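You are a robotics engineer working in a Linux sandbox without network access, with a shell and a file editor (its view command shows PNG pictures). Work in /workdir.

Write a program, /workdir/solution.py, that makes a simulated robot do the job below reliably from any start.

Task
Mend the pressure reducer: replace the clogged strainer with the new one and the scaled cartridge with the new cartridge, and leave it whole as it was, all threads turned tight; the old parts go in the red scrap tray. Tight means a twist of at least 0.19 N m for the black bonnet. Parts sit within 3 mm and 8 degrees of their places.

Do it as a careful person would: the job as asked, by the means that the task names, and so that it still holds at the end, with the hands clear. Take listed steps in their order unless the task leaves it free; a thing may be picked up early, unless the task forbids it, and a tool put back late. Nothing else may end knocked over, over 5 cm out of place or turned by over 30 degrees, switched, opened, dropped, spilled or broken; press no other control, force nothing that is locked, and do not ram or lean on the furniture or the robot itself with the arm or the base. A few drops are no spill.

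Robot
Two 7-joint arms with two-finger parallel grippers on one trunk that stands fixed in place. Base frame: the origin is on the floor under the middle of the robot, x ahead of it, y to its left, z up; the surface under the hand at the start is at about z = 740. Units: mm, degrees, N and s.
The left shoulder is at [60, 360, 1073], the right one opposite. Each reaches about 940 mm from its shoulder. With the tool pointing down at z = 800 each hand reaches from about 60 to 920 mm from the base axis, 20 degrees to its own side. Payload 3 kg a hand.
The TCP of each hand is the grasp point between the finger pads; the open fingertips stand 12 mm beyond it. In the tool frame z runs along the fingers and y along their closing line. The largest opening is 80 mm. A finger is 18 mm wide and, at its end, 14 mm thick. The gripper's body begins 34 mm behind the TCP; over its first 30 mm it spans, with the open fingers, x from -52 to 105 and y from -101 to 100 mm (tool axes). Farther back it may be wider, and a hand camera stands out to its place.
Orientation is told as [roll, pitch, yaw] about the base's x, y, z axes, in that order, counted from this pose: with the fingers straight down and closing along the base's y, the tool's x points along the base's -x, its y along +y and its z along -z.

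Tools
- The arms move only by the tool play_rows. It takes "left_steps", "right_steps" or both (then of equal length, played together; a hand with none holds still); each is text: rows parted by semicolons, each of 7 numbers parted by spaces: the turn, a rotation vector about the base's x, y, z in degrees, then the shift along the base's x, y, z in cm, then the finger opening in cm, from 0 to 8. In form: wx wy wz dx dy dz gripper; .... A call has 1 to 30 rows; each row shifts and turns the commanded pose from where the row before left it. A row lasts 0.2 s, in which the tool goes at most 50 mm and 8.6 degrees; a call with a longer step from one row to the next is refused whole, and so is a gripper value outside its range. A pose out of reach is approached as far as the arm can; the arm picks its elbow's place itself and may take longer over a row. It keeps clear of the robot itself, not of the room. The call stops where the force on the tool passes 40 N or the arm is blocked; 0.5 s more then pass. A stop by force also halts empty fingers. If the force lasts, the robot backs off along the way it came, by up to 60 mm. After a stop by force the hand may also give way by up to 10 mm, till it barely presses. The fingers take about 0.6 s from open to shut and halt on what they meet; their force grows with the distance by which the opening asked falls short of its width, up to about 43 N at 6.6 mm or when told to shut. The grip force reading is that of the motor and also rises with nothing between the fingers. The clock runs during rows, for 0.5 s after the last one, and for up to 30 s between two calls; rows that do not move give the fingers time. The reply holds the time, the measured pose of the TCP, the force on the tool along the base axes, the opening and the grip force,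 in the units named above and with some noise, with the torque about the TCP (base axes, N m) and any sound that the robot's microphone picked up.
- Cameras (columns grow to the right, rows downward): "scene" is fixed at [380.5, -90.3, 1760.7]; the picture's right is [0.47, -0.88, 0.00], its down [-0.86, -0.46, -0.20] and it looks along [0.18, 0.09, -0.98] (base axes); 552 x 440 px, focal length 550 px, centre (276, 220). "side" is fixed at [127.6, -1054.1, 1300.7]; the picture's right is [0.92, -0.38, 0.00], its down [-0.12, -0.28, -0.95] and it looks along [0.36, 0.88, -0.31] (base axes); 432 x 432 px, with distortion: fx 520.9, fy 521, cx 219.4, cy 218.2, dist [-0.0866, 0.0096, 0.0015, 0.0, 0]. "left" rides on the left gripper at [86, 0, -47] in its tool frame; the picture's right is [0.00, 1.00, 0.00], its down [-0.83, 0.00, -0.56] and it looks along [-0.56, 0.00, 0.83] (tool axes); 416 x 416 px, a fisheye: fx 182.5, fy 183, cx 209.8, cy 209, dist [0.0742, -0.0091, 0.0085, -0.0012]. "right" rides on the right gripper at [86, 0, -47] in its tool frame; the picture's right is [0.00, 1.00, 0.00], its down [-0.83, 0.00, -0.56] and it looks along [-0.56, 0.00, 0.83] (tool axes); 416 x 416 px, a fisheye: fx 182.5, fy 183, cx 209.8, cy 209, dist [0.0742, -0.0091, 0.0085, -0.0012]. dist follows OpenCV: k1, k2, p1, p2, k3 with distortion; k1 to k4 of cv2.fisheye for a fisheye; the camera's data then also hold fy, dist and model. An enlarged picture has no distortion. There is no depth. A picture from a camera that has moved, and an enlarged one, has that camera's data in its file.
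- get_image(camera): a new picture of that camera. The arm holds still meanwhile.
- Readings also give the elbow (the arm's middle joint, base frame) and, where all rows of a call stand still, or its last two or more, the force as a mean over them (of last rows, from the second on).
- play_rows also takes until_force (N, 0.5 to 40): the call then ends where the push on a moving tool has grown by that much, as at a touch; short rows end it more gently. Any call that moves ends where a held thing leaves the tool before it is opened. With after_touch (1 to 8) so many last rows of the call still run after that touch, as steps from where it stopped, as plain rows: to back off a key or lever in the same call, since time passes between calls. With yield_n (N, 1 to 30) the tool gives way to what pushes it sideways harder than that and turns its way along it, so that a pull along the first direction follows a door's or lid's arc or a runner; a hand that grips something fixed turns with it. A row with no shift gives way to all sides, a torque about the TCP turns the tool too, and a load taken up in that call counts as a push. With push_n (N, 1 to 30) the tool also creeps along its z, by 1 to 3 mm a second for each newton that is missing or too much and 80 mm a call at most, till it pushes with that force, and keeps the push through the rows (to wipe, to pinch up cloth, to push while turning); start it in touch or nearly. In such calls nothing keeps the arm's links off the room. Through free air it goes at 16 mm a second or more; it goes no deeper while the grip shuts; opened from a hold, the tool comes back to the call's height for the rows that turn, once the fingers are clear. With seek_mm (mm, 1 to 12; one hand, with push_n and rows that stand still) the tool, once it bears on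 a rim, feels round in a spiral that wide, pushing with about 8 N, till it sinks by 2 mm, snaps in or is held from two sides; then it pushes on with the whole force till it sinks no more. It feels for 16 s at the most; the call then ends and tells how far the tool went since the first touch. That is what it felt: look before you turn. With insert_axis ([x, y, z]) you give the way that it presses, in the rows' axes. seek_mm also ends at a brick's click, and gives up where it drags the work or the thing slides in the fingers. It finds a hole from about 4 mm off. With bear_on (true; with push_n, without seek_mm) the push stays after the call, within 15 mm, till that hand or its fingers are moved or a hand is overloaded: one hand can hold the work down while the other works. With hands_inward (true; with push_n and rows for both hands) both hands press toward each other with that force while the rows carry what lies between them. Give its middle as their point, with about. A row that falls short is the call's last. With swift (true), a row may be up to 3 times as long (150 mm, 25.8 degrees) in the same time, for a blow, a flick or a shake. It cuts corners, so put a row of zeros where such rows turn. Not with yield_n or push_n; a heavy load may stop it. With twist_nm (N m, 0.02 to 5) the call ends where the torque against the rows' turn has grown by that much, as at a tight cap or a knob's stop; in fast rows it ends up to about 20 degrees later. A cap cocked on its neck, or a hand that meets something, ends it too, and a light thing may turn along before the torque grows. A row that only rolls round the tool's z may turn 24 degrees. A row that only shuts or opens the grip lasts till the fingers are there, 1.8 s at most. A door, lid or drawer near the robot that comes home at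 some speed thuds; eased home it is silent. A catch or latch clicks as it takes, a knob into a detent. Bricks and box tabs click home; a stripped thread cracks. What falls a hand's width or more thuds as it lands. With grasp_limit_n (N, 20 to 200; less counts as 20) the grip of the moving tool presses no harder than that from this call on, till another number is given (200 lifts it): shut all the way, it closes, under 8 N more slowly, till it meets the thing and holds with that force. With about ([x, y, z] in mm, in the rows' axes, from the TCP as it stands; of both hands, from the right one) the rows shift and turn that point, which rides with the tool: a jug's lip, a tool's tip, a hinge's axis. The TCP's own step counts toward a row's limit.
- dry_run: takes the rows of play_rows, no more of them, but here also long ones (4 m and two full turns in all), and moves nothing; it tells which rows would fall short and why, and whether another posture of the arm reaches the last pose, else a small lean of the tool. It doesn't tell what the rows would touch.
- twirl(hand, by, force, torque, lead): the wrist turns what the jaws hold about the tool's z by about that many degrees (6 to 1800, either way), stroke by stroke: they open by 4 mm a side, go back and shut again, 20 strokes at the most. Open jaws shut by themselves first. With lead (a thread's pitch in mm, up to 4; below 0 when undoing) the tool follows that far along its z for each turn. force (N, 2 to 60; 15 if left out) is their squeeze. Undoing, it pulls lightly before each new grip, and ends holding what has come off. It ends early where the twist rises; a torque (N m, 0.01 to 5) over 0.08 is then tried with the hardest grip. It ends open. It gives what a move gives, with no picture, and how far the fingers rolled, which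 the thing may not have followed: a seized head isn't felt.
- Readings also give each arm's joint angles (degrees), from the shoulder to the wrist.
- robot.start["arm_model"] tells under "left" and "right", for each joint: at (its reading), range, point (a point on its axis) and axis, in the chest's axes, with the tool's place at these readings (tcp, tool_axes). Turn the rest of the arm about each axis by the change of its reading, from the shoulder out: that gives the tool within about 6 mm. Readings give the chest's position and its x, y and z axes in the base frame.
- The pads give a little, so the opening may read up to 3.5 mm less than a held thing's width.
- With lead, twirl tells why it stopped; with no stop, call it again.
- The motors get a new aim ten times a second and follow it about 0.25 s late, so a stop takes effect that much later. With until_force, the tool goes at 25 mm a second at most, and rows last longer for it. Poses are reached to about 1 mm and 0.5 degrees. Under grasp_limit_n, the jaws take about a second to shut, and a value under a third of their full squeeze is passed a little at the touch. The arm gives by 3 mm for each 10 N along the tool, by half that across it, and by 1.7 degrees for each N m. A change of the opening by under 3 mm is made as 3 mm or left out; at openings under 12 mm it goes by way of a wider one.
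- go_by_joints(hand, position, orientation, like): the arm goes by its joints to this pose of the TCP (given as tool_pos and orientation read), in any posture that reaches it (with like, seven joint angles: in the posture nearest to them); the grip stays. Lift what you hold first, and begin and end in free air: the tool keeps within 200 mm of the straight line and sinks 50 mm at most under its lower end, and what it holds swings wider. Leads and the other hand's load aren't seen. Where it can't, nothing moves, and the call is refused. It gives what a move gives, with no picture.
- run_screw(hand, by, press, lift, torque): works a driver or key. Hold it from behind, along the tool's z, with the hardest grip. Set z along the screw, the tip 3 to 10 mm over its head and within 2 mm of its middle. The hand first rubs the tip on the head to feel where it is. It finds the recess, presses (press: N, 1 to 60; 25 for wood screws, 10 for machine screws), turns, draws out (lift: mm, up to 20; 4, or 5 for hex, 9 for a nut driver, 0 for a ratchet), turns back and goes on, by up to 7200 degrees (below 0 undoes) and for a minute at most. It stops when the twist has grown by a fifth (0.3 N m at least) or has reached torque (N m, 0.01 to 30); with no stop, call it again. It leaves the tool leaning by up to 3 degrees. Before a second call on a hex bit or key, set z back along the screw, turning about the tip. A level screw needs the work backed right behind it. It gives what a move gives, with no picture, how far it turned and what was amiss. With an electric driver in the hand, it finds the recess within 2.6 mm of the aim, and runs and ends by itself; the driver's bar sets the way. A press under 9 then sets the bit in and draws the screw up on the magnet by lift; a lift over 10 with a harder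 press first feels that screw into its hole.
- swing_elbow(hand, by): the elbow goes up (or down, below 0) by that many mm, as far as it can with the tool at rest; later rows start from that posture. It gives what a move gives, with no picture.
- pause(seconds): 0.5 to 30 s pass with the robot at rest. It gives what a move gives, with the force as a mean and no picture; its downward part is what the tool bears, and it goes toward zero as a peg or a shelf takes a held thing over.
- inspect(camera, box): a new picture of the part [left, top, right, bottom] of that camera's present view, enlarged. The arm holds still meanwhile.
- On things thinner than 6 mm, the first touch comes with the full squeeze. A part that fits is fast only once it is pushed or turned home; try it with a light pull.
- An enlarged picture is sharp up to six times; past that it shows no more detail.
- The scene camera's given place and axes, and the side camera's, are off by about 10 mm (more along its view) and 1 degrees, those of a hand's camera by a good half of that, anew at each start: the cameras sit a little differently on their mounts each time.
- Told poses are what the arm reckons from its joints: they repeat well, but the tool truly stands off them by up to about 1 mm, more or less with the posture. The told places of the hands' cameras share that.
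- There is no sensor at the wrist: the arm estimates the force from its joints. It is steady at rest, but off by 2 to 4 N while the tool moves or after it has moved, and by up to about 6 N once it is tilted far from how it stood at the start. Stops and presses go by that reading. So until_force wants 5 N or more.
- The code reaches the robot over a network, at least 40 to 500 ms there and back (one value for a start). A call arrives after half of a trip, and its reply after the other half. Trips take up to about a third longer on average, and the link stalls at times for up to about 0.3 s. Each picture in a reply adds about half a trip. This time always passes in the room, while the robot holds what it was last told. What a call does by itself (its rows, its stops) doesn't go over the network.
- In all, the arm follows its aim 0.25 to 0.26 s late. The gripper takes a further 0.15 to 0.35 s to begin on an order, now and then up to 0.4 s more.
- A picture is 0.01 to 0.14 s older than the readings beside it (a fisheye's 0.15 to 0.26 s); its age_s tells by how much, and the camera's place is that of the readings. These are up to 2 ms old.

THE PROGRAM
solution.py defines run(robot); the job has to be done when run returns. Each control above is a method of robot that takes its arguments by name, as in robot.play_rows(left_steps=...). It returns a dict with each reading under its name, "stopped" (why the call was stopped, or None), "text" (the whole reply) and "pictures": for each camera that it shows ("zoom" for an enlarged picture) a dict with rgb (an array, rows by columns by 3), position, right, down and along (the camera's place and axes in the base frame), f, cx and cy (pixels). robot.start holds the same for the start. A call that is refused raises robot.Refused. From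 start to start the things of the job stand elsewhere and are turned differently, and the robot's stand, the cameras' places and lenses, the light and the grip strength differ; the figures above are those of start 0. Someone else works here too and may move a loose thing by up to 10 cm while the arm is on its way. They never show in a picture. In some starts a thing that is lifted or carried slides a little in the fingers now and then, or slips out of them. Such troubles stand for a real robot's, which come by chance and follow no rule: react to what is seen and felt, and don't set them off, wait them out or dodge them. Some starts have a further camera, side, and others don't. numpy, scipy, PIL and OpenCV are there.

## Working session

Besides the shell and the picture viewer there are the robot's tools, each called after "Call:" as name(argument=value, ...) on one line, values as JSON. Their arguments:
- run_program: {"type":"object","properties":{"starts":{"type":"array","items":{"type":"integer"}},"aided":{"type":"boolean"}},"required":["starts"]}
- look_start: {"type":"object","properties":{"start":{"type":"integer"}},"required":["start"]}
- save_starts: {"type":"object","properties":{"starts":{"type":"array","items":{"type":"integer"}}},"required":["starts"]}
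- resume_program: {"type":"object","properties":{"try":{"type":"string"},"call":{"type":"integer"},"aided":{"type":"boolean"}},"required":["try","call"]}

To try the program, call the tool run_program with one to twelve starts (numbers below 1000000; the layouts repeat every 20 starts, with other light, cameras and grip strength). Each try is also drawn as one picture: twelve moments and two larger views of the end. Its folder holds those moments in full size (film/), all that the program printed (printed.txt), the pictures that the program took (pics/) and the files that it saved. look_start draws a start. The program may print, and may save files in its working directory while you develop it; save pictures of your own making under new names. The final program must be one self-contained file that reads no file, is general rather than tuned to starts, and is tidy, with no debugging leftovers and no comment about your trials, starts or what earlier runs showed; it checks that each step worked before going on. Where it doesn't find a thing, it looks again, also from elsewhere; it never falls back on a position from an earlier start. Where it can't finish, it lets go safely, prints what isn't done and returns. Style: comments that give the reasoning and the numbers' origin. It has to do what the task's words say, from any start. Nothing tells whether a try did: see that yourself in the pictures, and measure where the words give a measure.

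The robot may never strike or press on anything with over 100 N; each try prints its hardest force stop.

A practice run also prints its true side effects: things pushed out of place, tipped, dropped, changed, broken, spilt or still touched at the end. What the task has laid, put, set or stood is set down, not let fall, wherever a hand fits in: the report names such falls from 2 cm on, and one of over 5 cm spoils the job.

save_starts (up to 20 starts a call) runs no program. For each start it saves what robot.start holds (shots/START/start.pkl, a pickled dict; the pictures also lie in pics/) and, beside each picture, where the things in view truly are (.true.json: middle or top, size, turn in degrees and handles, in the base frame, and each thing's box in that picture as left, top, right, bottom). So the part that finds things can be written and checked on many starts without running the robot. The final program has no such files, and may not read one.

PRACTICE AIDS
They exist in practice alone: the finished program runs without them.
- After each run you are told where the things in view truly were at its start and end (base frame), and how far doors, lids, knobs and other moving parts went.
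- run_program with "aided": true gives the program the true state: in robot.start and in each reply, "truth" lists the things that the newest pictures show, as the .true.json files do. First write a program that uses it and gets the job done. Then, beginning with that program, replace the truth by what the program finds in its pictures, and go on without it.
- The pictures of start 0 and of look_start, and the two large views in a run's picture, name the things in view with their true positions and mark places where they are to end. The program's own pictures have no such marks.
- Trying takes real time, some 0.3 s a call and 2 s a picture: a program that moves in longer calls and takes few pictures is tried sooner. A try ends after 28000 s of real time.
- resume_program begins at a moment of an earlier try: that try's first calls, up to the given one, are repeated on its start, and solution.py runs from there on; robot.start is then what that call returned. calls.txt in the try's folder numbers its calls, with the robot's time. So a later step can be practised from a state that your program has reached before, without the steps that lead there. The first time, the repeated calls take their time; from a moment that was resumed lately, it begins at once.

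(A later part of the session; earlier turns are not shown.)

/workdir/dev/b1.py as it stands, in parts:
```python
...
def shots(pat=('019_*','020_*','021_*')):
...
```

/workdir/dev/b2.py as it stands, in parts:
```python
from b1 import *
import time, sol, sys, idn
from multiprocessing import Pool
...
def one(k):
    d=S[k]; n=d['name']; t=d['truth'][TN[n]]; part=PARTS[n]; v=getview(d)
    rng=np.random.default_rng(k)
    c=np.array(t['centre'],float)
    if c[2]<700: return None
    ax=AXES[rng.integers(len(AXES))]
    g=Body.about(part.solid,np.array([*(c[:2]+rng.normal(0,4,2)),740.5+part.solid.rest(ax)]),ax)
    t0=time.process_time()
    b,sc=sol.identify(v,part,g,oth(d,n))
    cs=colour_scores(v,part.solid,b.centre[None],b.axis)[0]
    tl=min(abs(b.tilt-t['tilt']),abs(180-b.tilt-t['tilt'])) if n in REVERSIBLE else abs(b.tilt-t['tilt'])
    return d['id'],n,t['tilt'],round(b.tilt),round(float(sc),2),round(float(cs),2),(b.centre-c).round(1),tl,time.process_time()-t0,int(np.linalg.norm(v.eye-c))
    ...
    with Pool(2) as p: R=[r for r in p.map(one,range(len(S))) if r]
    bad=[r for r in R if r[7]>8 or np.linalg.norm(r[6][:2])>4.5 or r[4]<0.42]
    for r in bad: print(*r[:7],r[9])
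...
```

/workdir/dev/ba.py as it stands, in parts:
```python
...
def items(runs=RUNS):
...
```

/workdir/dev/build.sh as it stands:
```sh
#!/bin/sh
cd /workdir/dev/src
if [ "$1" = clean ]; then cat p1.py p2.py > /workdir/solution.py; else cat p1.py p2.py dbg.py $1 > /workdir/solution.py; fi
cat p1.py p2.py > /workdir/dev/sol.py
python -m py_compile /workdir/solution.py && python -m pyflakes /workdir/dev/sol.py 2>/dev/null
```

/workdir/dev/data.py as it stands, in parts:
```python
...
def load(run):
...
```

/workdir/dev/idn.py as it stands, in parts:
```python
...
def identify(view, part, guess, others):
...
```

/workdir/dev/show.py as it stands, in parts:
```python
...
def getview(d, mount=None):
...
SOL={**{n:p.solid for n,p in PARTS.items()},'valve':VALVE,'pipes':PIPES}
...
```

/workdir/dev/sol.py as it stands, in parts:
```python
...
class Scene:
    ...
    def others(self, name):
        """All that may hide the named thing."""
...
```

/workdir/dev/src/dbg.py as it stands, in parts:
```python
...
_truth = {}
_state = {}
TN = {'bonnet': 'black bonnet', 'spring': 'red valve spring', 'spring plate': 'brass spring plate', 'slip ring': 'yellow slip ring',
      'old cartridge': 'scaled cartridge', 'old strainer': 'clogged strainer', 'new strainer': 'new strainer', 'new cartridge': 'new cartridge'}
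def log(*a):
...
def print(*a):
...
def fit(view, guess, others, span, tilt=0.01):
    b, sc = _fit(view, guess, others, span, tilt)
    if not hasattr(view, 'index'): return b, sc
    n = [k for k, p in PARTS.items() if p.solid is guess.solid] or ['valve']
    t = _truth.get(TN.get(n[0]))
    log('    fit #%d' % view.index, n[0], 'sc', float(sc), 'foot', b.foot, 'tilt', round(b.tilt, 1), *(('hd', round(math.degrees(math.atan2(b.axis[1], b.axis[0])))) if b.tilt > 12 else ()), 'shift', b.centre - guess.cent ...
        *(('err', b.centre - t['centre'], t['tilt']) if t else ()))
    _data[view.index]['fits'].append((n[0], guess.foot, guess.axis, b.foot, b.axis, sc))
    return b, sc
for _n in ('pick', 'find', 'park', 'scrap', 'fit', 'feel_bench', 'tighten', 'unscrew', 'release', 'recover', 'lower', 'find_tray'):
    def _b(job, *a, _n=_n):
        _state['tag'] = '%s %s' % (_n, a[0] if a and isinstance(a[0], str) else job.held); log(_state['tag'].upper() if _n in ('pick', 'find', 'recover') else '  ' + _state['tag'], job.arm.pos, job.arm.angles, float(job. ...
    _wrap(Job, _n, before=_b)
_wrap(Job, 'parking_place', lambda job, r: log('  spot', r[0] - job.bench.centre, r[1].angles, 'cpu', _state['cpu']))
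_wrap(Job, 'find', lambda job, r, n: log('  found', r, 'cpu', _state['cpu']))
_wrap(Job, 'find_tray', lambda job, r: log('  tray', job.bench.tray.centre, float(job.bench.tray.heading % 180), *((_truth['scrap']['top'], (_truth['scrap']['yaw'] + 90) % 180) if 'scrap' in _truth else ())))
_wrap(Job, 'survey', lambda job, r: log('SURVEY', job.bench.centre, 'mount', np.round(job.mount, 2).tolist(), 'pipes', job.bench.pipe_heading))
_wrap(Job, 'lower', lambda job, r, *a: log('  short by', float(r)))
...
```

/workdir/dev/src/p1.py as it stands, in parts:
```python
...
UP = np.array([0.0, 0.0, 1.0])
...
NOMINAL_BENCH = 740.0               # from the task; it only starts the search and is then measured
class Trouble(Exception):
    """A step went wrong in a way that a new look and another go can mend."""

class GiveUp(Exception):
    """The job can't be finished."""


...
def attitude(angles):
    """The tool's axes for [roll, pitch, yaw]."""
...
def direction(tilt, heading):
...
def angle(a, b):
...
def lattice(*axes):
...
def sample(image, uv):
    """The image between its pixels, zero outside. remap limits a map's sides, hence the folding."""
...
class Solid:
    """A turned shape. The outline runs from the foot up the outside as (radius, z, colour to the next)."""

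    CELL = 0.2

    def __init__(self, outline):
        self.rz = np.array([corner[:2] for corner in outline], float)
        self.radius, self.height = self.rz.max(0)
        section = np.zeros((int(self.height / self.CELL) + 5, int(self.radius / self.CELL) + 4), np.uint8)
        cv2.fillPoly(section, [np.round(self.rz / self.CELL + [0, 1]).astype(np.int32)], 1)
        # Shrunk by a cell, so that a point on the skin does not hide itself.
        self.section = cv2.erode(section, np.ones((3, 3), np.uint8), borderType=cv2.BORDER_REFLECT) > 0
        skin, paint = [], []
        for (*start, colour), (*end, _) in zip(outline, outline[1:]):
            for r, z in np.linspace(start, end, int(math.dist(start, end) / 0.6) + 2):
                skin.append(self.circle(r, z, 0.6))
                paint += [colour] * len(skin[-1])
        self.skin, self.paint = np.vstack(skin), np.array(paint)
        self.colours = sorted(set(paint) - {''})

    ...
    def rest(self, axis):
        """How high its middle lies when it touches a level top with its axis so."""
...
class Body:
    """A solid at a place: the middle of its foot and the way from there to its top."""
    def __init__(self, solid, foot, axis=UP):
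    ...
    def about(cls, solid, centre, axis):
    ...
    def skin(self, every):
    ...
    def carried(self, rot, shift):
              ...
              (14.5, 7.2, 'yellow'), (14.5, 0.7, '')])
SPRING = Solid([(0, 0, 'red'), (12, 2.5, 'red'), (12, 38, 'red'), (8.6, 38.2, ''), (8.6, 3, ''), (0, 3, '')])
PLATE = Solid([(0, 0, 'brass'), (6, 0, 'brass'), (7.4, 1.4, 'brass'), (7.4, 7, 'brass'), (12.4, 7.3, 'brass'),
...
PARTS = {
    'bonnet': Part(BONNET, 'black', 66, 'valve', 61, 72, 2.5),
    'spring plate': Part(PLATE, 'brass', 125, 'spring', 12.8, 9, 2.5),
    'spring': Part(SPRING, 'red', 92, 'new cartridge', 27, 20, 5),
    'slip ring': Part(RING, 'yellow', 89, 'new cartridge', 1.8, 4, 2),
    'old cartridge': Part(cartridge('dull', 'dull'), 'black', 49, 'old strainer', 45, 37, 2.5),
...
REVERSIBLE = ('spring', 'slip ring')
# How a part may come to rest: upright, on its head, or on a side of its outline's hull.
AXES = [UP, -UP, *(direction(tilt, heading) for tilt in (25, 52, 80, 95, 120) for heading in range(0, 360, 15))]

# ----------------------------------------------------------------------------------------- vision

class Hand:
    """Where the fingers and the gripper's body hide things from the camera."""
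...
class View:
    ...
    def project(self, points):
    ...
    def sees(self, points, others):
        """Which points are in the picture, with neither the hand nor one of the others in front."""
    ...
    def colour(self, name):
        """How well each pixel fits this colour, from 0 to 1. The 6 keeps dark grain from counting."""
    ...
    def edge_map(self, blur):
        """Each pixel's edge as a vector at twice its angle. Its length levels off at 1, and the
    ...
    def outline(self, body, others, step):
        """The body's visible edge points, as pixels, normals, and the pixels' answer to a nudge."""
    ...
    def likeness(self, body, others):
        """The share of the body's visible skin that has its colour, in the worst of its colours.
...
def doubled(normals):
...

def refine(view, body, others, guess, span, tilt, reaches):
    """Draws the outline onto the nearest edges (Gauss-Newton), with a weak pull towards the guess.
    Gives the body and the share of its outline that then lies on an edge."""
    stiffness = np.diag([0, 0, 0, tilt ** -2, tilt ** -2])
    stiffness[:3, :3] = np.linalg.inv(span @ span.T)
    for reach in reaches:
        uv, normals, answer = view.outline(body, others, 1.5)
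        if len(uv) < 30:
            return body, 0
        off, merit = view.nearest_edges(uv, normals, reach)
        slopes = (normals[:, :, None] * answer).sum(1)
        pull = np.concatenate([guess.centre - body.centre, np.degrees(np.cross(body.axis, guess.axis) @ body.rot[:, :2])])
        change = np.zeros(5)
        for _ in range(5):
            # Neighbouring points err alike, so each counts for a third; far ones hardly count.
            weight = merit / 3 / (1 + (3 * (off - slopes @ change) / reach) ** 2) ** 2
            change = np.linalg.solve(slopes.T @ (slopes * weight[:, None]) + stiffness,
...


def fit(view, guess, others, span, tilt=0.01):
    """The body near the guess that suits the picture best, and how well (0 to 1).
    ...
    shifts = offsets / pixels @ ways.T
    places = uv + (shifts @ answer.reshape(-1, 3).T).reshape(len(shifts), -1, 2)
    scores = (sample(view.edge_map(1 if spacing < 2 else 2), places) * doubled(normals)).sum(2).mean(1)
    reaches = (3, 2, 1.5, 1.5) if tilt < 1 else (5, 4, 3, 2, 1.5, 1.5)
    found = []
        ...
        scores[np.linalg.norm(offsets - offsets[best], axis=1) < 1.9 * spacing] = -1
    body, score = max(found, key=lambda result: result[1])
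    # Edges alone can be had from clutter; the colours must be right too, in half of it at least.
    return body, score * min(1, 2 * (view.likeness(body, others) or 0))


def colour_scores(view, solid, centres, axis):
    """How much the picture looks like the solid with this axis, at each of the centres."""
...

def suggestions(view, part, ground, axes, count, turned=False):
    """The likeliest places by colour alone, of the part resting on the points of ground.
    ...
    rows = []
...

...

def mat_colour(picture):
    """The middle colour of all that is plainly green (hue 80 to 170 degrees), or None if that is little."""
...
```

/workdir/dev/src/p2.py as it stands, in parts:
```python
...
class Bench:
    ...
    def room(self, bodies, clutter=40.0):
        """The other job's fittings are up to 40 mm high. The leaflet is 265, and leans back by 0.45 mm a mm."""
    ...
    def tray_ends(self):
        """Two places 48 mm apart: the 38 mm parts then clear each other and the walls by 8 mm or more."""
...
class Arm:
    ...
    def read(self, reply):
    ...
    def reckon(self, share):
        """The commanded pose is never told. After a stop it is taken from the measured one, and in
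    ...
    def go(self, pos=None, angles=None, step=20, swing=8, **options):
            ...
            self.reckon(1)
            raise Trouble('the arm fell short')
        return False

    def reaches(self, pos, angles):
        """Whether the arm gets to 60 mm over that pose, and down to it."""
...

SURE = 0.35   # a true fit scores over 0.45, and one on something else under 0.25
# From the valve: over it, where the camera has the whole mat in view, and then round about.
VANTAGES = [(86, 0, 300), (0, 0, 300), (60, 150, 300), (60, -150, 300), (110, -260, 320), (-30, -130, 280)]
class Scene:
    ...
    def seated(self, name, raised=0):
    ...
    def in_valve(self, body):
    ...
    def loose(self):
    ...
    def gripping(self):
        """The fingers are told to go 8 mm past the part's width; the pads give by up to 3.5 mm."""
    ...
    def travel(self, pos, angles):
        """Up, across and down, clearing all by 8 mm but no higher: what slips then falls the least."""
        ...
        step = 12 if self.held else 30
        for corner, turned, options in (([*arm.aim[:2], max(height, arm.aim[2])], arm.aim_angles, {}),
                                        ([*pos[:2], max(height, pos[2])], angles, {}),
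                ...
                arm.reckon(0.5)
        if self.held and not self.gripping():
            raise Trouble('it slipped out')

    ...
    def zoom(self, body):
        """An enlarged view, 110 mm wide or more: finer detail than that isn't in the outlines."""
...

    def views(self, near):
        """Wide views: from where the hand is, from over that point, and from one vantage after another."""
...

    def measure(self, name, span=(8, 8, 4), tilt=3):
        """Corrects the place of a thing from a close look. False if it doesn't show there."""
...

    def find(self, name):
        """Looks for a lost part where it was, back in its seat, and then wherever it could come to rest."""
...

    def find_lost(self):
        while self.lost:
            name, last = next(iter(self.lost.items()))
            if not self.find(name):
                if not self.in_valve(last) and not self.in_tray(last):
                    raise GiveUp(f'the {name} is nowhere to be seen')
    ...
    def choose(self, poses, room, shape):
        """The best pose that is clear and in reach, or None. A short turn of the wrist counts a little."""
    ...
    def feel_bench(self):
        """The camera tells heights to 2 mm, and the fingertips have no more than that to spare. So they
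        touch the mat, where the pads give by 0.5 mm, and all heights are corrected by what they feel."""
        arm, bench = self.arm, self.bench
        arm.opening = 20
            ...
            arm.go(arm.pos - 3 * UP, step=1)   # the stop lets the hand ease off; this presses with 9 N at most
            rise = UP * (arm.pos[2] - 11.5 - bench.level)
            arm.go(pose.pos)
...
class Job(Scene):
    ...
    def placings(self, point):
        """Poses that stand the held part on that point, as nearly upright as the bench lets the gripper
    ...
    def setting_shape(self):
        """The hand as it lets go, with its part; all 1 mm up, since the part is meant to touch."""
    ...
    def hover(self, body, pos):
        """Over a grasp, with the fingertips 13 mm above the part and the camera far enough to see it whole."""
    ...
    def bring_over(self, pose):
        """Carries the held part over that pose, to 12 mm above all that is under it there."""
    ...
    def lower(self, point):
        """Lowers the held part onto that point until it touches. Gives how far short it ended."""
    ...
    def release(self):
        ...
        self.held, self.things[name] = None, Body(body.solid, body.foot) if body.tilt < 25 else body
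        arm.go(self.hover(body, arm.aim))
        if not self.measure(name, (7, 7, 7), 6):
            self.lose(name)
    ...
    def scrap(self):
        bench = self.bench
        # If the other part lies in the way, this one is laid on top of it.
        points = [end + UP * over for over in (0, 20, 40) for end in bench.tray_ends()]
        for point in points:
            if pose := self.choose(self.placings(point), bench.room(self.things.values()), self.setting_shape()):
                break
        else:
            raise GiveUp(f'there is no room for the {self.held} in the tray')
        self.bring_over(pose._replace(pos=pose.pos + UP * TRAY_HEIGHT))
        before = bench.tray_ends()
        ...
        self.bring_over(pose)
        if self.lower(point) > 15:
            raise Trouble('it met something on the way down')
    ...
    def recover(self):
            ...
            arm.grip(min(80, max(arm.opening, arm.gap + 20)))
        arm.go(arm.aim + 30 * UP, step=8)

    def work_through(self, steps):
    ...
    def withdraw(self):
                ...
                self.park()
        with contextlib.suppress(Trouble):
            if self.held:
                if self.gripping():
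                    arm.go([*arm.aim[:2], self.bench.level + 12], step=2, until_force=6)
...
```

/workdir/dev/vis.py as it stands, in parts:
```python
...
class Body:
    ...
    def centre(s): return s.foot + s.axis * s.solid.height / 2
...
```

View /tmp/a.png

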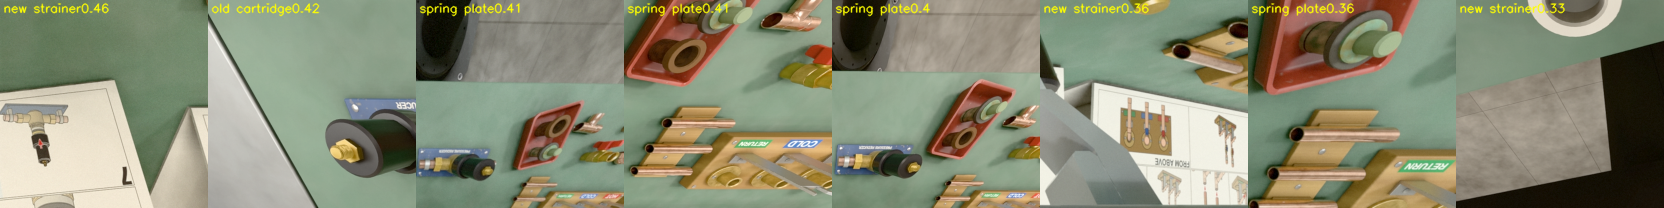

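```bash
cd /workdir/dev; export OMP_NUM_THREADS=1 OPENBLAS_NUM_THREADS=1
cat > c1.py <<'E'
from b1 import *
import idn
rows=[]
def stat(d,b,o,tag):
    v=getview(d); pts,paint=b.skin(7),b.solid.paint[::7]; seen=v.sees(pts,[b,*o]); v.colour('dull')
    m=seen&(paint=='dull')
    if m.sum()<12: return
    uv=v.project(pts[m]); T=[sample(t,uv) for t in v.maps['tones']]
    good=((T[0]>0.1)|(T[2]<-0.25)).mean()
    print(tag,m.sum(),[np.percentile(t,[10,50,90]).round(2).tolist() for t in T],round(good,2))
for r in sorted(glob.glob('/workdir/runs/0[12][89 0]_*'))[:14]:
    D=load(os.path.basename(r)); c=0
    for k,d in enumerate(D):
        for n,gf,ga,f,a,sc in d['fits']:
            if n=='new strainer' and sc>0.55 and angle(a,UP)<3 and not d['tag'].startswith('find') and c<2:
                stat(d,Body(SOL[n],f,a),others(d,n),r[-10:]+d['tag'][:7]); c+=1
for d in [d for d in shots() if d['name']=='new strainer' and d['truth']['new strainer']['tilt']>50][1::4]:
    b,s=idn.identify(getview(d),PARTS['new strainer'],Body.about(SOL['new strainer'],np.array(d['truth']['new strainer']['centre']),direction(80,0)),[])
    stat(d,b,[],d['id'])
d=load('020_start15')[16]; n,gf,ga,f,a,sc=max(d['fits'],key=lambda x:x[-1]); stat(d,Body(SOL[n],f,a),[],'false')
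E
python c1.py
```

```text
Traceback (most recent call last):
  File "/workdir/dev/c1.py", line 12, in <module>
    D=load(os.path.basename(r)); c=0
  File "/workdir/dev/data.py", line 3, in load
    D = pickle.load(open(f'/workdir/runs/{run}/data.pkl','rb'))
                    ~~~~^^^^^^^^^^^^^^^^^^^^^^^^^^^^^^^^^^^^^^
FileNotFoundError: [Errno 2] No such file or directory: '/workdir/runs/010_start2/data.pkl'
```

```bash
cd /workdir/dev; export OMP_NUM_THREADS=1 OPENBLAS_NUM_THREADS=1
sed -i "s#sorted(glob.glob('/workdir/runs/0\[12\]\[89 0\]_\*'))\[:14\]#sorted(glob.glob('/workdir/runs/01[89]_*')+glob.glob('/workdir/runs/020_*'))#" c1.py; python c1.py
```

```text
018_start0pick ne 328 [[-0.27, -0.17, 0.02], [-0.36, -0.24, -0.02], [-0.67, -0.55, -0.25]] 0.96
018_start0lower n 403 [[0.09, 0.21, 0.38], [-0.21, -0.02, 0.06], [-0.05, 0.11, 0.47]] 0.88
018_start2pick ne 331 [[-0.03, 0.03, 0.13], [-0.08, -0.04, 0.04], [-0.28, -0.21, 0.11]] 0.41
018_start2lower n 408 [[0.11, 0.21, 0.39], [-0.19, 0.03, 0.08], [0.03, 0.17, 0.43]] 0.93
019_start1pick ne 349 [[-0.09, -0.01, 0.07], [-0.07, -0.0, 0.06], [-0.6, -0.39, -0.17]] 0.87
19_start11pick ne 349 [[-0.03, 0.04, 0.15], [-0.32, -0.22, -0.05], [-0.59, -0.44, -0.17]] 0.93
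19_start13pick ne 343 [[-0.22, -0.08, 0.11], [-0.14, -0.04, 0.07], [-0.56, -0.43, 0.04]] 0.95
019_start4pick ne 408 [[-0.13, -0.06, 0.04], [-0.18, -0.09, -0.0], [-0.49, -0.39, -0.21]] 0.91
019_start8pick ne 338 [[-0.28, -0.18, -0.01], [-0.18, -0.11, -0.02], [-0.74, -0.62, -0.46]] 1.0
20_start11pick ne 349 [[-0.01, 0.06, 0.15], [-0.26, -0.16, -0.06], [-0.55, -0.38, -0.2]] 0.96
20_start17pick ne 387 [[-0.09, -0.03, 0.05], [-0.08, -0.02, 0.04], [-0.38, -0.24, -0.04]] 0.5
020_start4pick ne 411 [[-0.13, -0.06, 0.05], [-0.19, -0.09, 0.0], [-0.56, -0.46, -0.26]] 0.96
020_start8pick ne 331 [[-0.2, -0.12, 0.04], [-0.13, -0.06, 0.02], [-0.55, -0.42, -0.19]] 0.95
019_start11#36 512 [[0.04, 0.2, 0.25], [-0.06, 0.13, 0.2], [-0.14, 0.45, 0.8]] 0.79
019_start4#36 507 [[-0.01, 0.21, 0.28], [-0.12, 0.13, 0.21], [-0.3, 0.33, 0.77]] 0.82
019_start8#42 518 [[-0.01, 0.27, 0.31], [-0.18, 0.15, 0.2], [-0.47, 0.51, 0.89]] 0.92
020_start11#36 562 [[-0.0, 0.22, 0.24], [-0.1, 0.16, 0.23], [-0.41, 0.56, 1.01]] 0.87
020_start17#36 519 [[0.01, 0.2, 0.25], [-0.05, 0.13, 0.19], [-0.2, 0.42, 0.79]] 0.76
020_start8#36 492 [[-0.02, 0.24, 0.27], [-0.1, 0.12, 0.18], [-0.45, 0.29, 0.62]] 0.97
false 582 [[0.27, 0.27, 0.28], [0.18, 0.18, 0.19], [0.98, 1.01, 1.03]] 1.0
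```

```bash
cd /workdir/dev; export OMP_NUM_THREADS=1 OPENBLAS_NUM_THREADS=1
python - <<'E'
p=open('src/p1.py').read()
def rep(a,b):
    global p
    assert p.count(a)==1,(p.count(a),a)
    p=p.replace(a,b)
def between(a,b): return p[p.index(a):p.index(b)]
rep('''    """A turned shape. The outline runs from the foot up the outside as (radius, z, colour to the next)."""
''','''    """A turned shape. The outline runs from the foot up the outside as (radius, z, colour to the next).
    whole is the share of it that is truly there."""
''')
rep('''    def __init__(self, outline):
        self.rz = np.array([corner[:2] for corner in outline], float)
''','''    def __init__(self, outline, whole=1.0):
        self.rz, self.whole = np.array([corner[:2] for corner in outline], float), whole
''')
rep("(8.6, 3, ''), (0, 3, '')])","(8.6, 3, ''), (0, 3, '')], 0.75)")
rep("return body, score * min(1, 2 *","return body, score / body.solid.whole * min(1, 2 *")
rep(between("# How a part may come to rest","\n\n# ----------------------------------------------------------------------------------------- vision"),
'''

def attitudes(tilts, step):
    """Axes that stand upright, on their heads, and at these tilts all round, that many degrees apart."""
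    return [UP, -UP, *(direction(tilt, heading) for tilt in tilts
                       for heading in np.arange(0, 360, step / math.sin(math.radians(tilt))))]


# By their outlines the parts come to rest at tilts of 50 to 120 degrees; less, if they lean on something.
FEW_AXES, MANY_AXES = attitudes((50, 80, 100, 120), 30), attitudes((10, 21, 35, 50, 65, 79, 93, 107, 120), 6)
''')
rep(between("def suggestions(","def mat_colour("),'''def suggestions(view, part, ground, axes, count):
    """The likeliest places by colour alone, a radius apart, of the part resting on the points of ground."""
    solid = part.solid
    size = view.picture['f'] * solid.radius / np.linalg.norm(view.eye - ground, axis=1).min()
    nearby = cv2.blur(view.colour(part.key), (int(2 * size) + 1,) * 2)
    rows = []
    for axis in axes:
        centres = ground + UP * solid.rest(axis)
        centres = centres[sample(nearby, view.project(centres)) > 0.04]
        rows.append(np.column_stack([colour_scores(view, solid, centres, axis), centres, np.tile(axis, (len(centres), 1))]))
    rows = np.vstack(rows)
    bodies = []
    while len(bodies) < count and np.any(rows[:, 0] > 0.25):
        best = rows[np.argmax(rows[:, 0])]
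        bodies.append(Body.about(solid, best[1:4], best[4:]))
        rows = rows[np.linalg.norm((rows - best)[:, 1:3], axis=1) > solid.radius]
    return bodies


def identify(view, guess, others):
    """Like fit, for a part that may lie any way round within 12 mm of the guess.

    Colour tells the place for each axis, but hardly the axis. So all that it doesn't rule out are
    tried against blurred edges, and the best four, with the upright one, are fitted.
    """
    solid, wide, near = guess.solid, np.arange(-12, 13, 3), np.arange(-6, 6.1, 1.5)
    ground, shifts = guess.centre - UP * solid.rest(guess.axis) + lattice(wide, wide, [0]), lattice(near, near, [0])
    colours = np.array([colour_scores(view, solid, ground + UP * solid.rest(axis), axis) for axis in MANY_AXES])
    rated = []
    for axis, scores in zip(MANY_AXES, colours):
        if scores.max() > colours.max() - 0.2 or axis is UP:
            body = Body.about(solid, ground[np.argmax(scores)] + UP * solid.rest(axis), axis)
            uv, normals, answer = view.outline(body, others, 3)
            if len(uv) > 12:
                edges = edge_scores(view.edge_map(3), uv, normals, answer[:, :, :3], shifts)
                rated.append((edges.max() + 0.3 * scores.max(), body.carried(np.eye(3), shifts[np.argmax(edges)])))
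    starts = []
    for _, body in sorted(rated, key=lambda entry: -entry[0]):
        if body.tilt == 0 or len(starts) < 4 and all(angle(body.axis, other.axis) > 9 for other in starts):
            starts.append(body)
    found = [fit(view, body, others, np.diag([4, 4, 6]), 6) for body in (guess, *starts)]
    found.append(fit(view, best_of(found)[0], others, np.diag([2, 2, 2]), 6))
    return best_of(found)


''')
rep('''def refine(view''','''def edge_scores(edge_map, uv, normals, answer, shifts):
    """How well an outline lies on like edges after each of the shifts."""
    places = uv + (shifts @ answer.reshape(-1, 3).T).reshape(len(shifts), -1, 2)
    return (sample(edge_map, places) * doubled(normals)).sum(2).mean(1)


def best_of(fits):
    return max(fits, key=lambda result: result[1])


def refine(view''')
rep('''    places = uv + (shifts @ answer.reshape(-1, 3).T).reshape(len(shifts), -1, 2)
    scores = (sample(view.edge_map(1 if spacing < 2 else 2), places) * doubled(normals)).sum(2).mean(1)
''','''    scores = edge_scores(view.edge_map(1 if spacing < 2 else 2), uv, normals, answer, shifts)
''')
rep("body, score = max(found, key=lambda result: result[1])\n    # Edges","body, score = best_of(found)\n    # Edges")
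rep('''class GiveUp(''','''class OutOfReach(Trouble):
    """The arm fell short of where it was sent."""


class GiveUp(''')
open('src/p1.py','w').write(p)

p=open('src/p2.py').read()
rep("raise Trouble('the arm fell short')\n        return False\n","""raise OutOfReach('the arm fell short')
        return False

    def rise(self, height, step=20):
        \"\"\"Straight up to that height, or as far as the arm gets.\"\"\"
        if height > self.aim[2] + 1:
            with contextlib.suppress(OutOfReach):
                self.go([*self.aim[:2], height], step=step)
""")
rep(between("        for corner, turned, options in (([*arm.aim[:2], max(height","        if self.held and not self.gripping():\n            raise Trouble('it slipped out')"),
'''        arm.rise(height, step)
        arm.go([*pos[:2], max(height, pos[2])], angles, step)
        arm.reckon(0.5)
        if height > pos[2] and arm.go(pos, angles, step, until_force=12):
            raise Trouble('the hand met something on the way down')
''')
rep(between("    def views(self, near):","    def measure(self, name"),'''    def look_from(self, pos, yaw=0):
        """Takes the hand there, or higher if something is in the way. False if that is out of reach."""
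        shape = self.shape(self.arm.opening) @ attitude([0, 0, yaw]).T
        pos = pos + UP * max(0, self.bench.room(self.things.values()).rise(pos + shape)[-1] + 15)
        if reached := self.arm.reaches(pos, [0, 0, yaw]):
            self.travel(pos, [0, 0, yaw])
        return reached

    def views(self, near):
        """Wide views: from where the hand is, from over that point, and from one vantage after another."""
        yield self.wide()
        for pos in (np.array([near[0] + 40, near[1], self.bench.level + 190]), *(self.bench.centre + VANTAGES)):
            if self.look_from(pos):
                yield self.wide()

''')
rep(between("    def find(self, name):","    def find_lost(self):"),'''    def confirm(self, name, body):
        """From far off, a corner of the leaflet or a fitting can look like a part. So it is looked at
        from close by, and from another side if something is in front."""
        for yaw in (0, 90, 180):
            if self.look_from(np.array([*body.centre[:2], max(body.centre[2] + 70, self.bench.level + 130)]), yaw):
                seen, score = identify(self.zoom(body), body, self.others(name))
                if score > SURE + 0.1:
                    self.things[name] = seen
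                    del self.lost[name]
                    return True
        return False

    def find(self, name, region):
        """Looks for a lost part where it was, back in its seat, and wherever it could rest in that region."""
        part, bench, last = PARTS[name], self.bench, self.lost[name]
        ground = bench.ground.copy()
        ground[..., 2] = bench.room(self.things.values(), clutter=0).grown[..., 0]
        ground = ground[region]
        for body in self.loose().values():
            ground = ground[np.linalg.norm((ground - body.centre)[:, :2], axis=1) > body.solid.radius]
        refuted = []
        for view in self.views(last.centre):
            others, found = self.others(name), []
            for guess in (last, self.seated(name, 4), *suggestions(view, part, ground, [UP], 1),
                          *suggestions(view, part, ground, FEW_AXES, 4)):
                fresh = all(math.dist(guess.centre, body.centre) > 8 for body, _ in found + refuted)
                if fresh and (view.likeness(guess, others) or 0) > 0.1:
                    found.append(identify(self.zoom(guess), guess, others))
                    if found[-1][1] > SURE + 0.2:
                        break
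            for body, score in sorted(found, key=lambda result: -result[1]):
                if score > SURE - 0.07 and all(math.dist(body.centre, other.centre) > 8 for other, _ in refuted):
                    if self.confirm(name, body):
                        return True
                    refuted.append((body, score))
        return False

''')
rep("            if not self.find(name):\n                if not self.in_valve(last)","            if not self.find(name, self.bench.top & ~self.bench.clutter):\n                if not self.in_valve(last)")
rep("            if not self.find(name):\n                raise GiveUp","            if not self.find(name, bench.top):\n                raise GiveUp")
rep("they\n        touch the mat, where the pads give by 0.5 mm, and all","they\n        touch the mat, and all")
rep("arm.pos[2] - 11.5 - bench.level","arm.pos[2] - 12 - bench.level")
rep("        arm.go(arm.aim + 30 * UP, step=8)\n","        arm.rise(arm.aim[2] + 30, step=8)\n")
rep('''        with contextlib.suppress(Trouble):
            arm.go([*arm.aim[:2], max(arm.aim[2], NOMINAL_BENCH + 300)])
''','''        with contextlib.suppress(Trouble):
            arm.rise(NOMINAL_BENCH + 300)
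''')
rep("        arm.go(self.hover(body, arm.aim))\n","        arm.rise(self.hover(body, arm.aim)[2])\n")
rep("SURE = 0.35   # a true fit scores over 0.45, and one on something else under 0.25","SURE = 0.35   # a true fit scores over 0.45, and one that has missed its part under 0.25")
open('src/p2.py','w').write(p)
p=open('src/dbg.py').read()
rep("lambda job, r, n: log('  found'","lambda job, r, n, reg: log('  found'")
rep('''    t = _truth.get(TN.get(n[0]))
''','''    t = _truth.get(TN.get(n[0]))
    if _state.get('quiet'): return b, sc
    return _note(view, guess, b, sc, 'fit')
_identify = identify
def identify(view, guess, others):
    _state['quiet'] = True
    try: b, sc = _identify(view, guess, others)
    finally: _state['quiet'] = False
    return _note(view, guess, b, sc, 'idn')
def _note(view, guess, b, sc, what):
    n = [k for k, p in PARTS.items() if p.solid is guess.solid] or ['valve']
    t = _truth.get(TN.get(n[0]))
''')
rep("log('    fit #%d' % view.index","log('    %s #%d' % (what, view.index)")
open('src/dbg.py','w').write(p)
E
./build.sh; sed -i 's/^import time, sol, sys, idn/import time, sol, sys/; s/sol.identify(v,part,g/sol.identify(v,g/; s/ax=AXES\[rng.integers(len(AXES))\]/ax=FEW_AXES[rng.integers(len(FEW_AXES))]/; s/r\[4\]<0.42/r[4]<0.45/' b2.py; time python b2.py
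```

```text
019_start1#48 bonnet 97 95 0.42 0.51 [ 0.2 -0.4  1. ] 233
019_start1#68 spring 90 102 0.58 0.75 [-1.8  1.6  6.5] 374
019_start1#70 spring 90 92 0.42 0.85 [ 0.8  0.7 -0.8] 243
019_start1#74 spring 90 81 0.47 0.77 [ 1.3 -1.9  4. ] 209
019_start4#34 new strainer 80 120 0.3 0.74 [  6.5 -11.8  10.2] 375
020_start11#57 spring plate 117 12 0.28 0.77 [-0.7  1.9 -0. ] 355
020_start11#61 spring plate 117 50 0.28 0.61 [ 1.9 -0.9  2.8] 210
020_start8#59 spring plate 117 38 0.27 0.69 [-1.3  3.6  0.6] 354
020_start8#81 slip ring 0 179 0.83 0.8 [-1.8  4.3 -0.1] 353
9 125 cpu 1.9138797520479998
bonnet 18 score [0.46  0.575 0.65 ] col [0.38 0.66 0.82]
spring plate 9 score [0.51 0.58 0.69] col [0.68 0.85 0.95]
spring 5 score [0.63 0.88 0.95] col [0.62 0.9  1.  ]
slip ring 7 score [0.68 0.81 0.82] col [0.74 0.84 0.94]
old cartridge 8 score [0.48 0.58 0.61] col [0.83 0.89 0.98]
old strainer 1 score [0.52 0.52 0.52] col [0.9 0.9 0.9]
new strainer 28 score [0.47  0.625 0.75 ] col [0.85 0.95 1.  ]
new cartridge 40 score [0.51 0.61 0.71] col [0.65 0.79 0.97]
real	2m5.926s
user	4m1.540s
sys	0m0.300s
```

```bash
cd /workdir/dev; export OMP_NUM_THREADS=1 OPENBLAS_NUM_THREADS=1
cat > ed.py <<'E'
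class F:
    def __init__(s,n): s.n='/workdir/dev/src/'+n; s.p=open(s.n).read()
    def rep(s,a,b):
        assert s.p.count(a)==1,(s.p.count(a),a)
        s.p=s.p.replace(a,b); open(s.n,'w').write(s.p)
    def span(s,a,b,new):
        i=s.p.index(a); j=s.p.index(b,i)
        s.p=s.p[:i]+new+s.p[j:]; open(s.n,'w').write(s.p)
E
python - <<'E'
from ed import F
f=F('p2.py')
f.rep("score > SURE - 0.07","score > SURE - 0.1")
f.span("        # If the other part lies in the way, this one is laid","        self.bring_over(pose._replace",'''        # If the other part lies in the way, this one is laid on top of it.
        for over, end in itertools.product((0, 20, 40), bench.tray_ends()):
            if pose := self.choose(self.placings(end + UP * over), bench.room(self.things.values()), self.setting_shape()):
                break
        else:
            raise GiveUp(f'there is no room for the {self.held} in the tray')
''')
f.rep("        if self.lower(point) > 15:","        if self.lower(end) > over + 15:")
E
./build.sh
cat > summ.py <<'E'
import sys,glob,re,os
import numpy as np
for r in sorted(glob.glob('/workdir/runs/%s_*'%sys.argv[1]),key=lambda r:int(r.split('start')[1])):
    L=open(r+'/log.txt').read().split('\n')
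    out=[]
    for l in L:
        if 'PRINT' in l or 'SLIP!' in l: out.append(l.split()[0]+' '+l.split(None,2)[2][:90])
        elif 'found False' in l or 'Traceback' in l or 'Error' in l: out.append(l.strip()[:100])
        elif 'heard' in l: out.append(l.split()[0]+' '+re.search("heard[^']*",l).group(0))
    print(os.path.basename(r),'|'.join(out))
E
```

```text
(no output)
```

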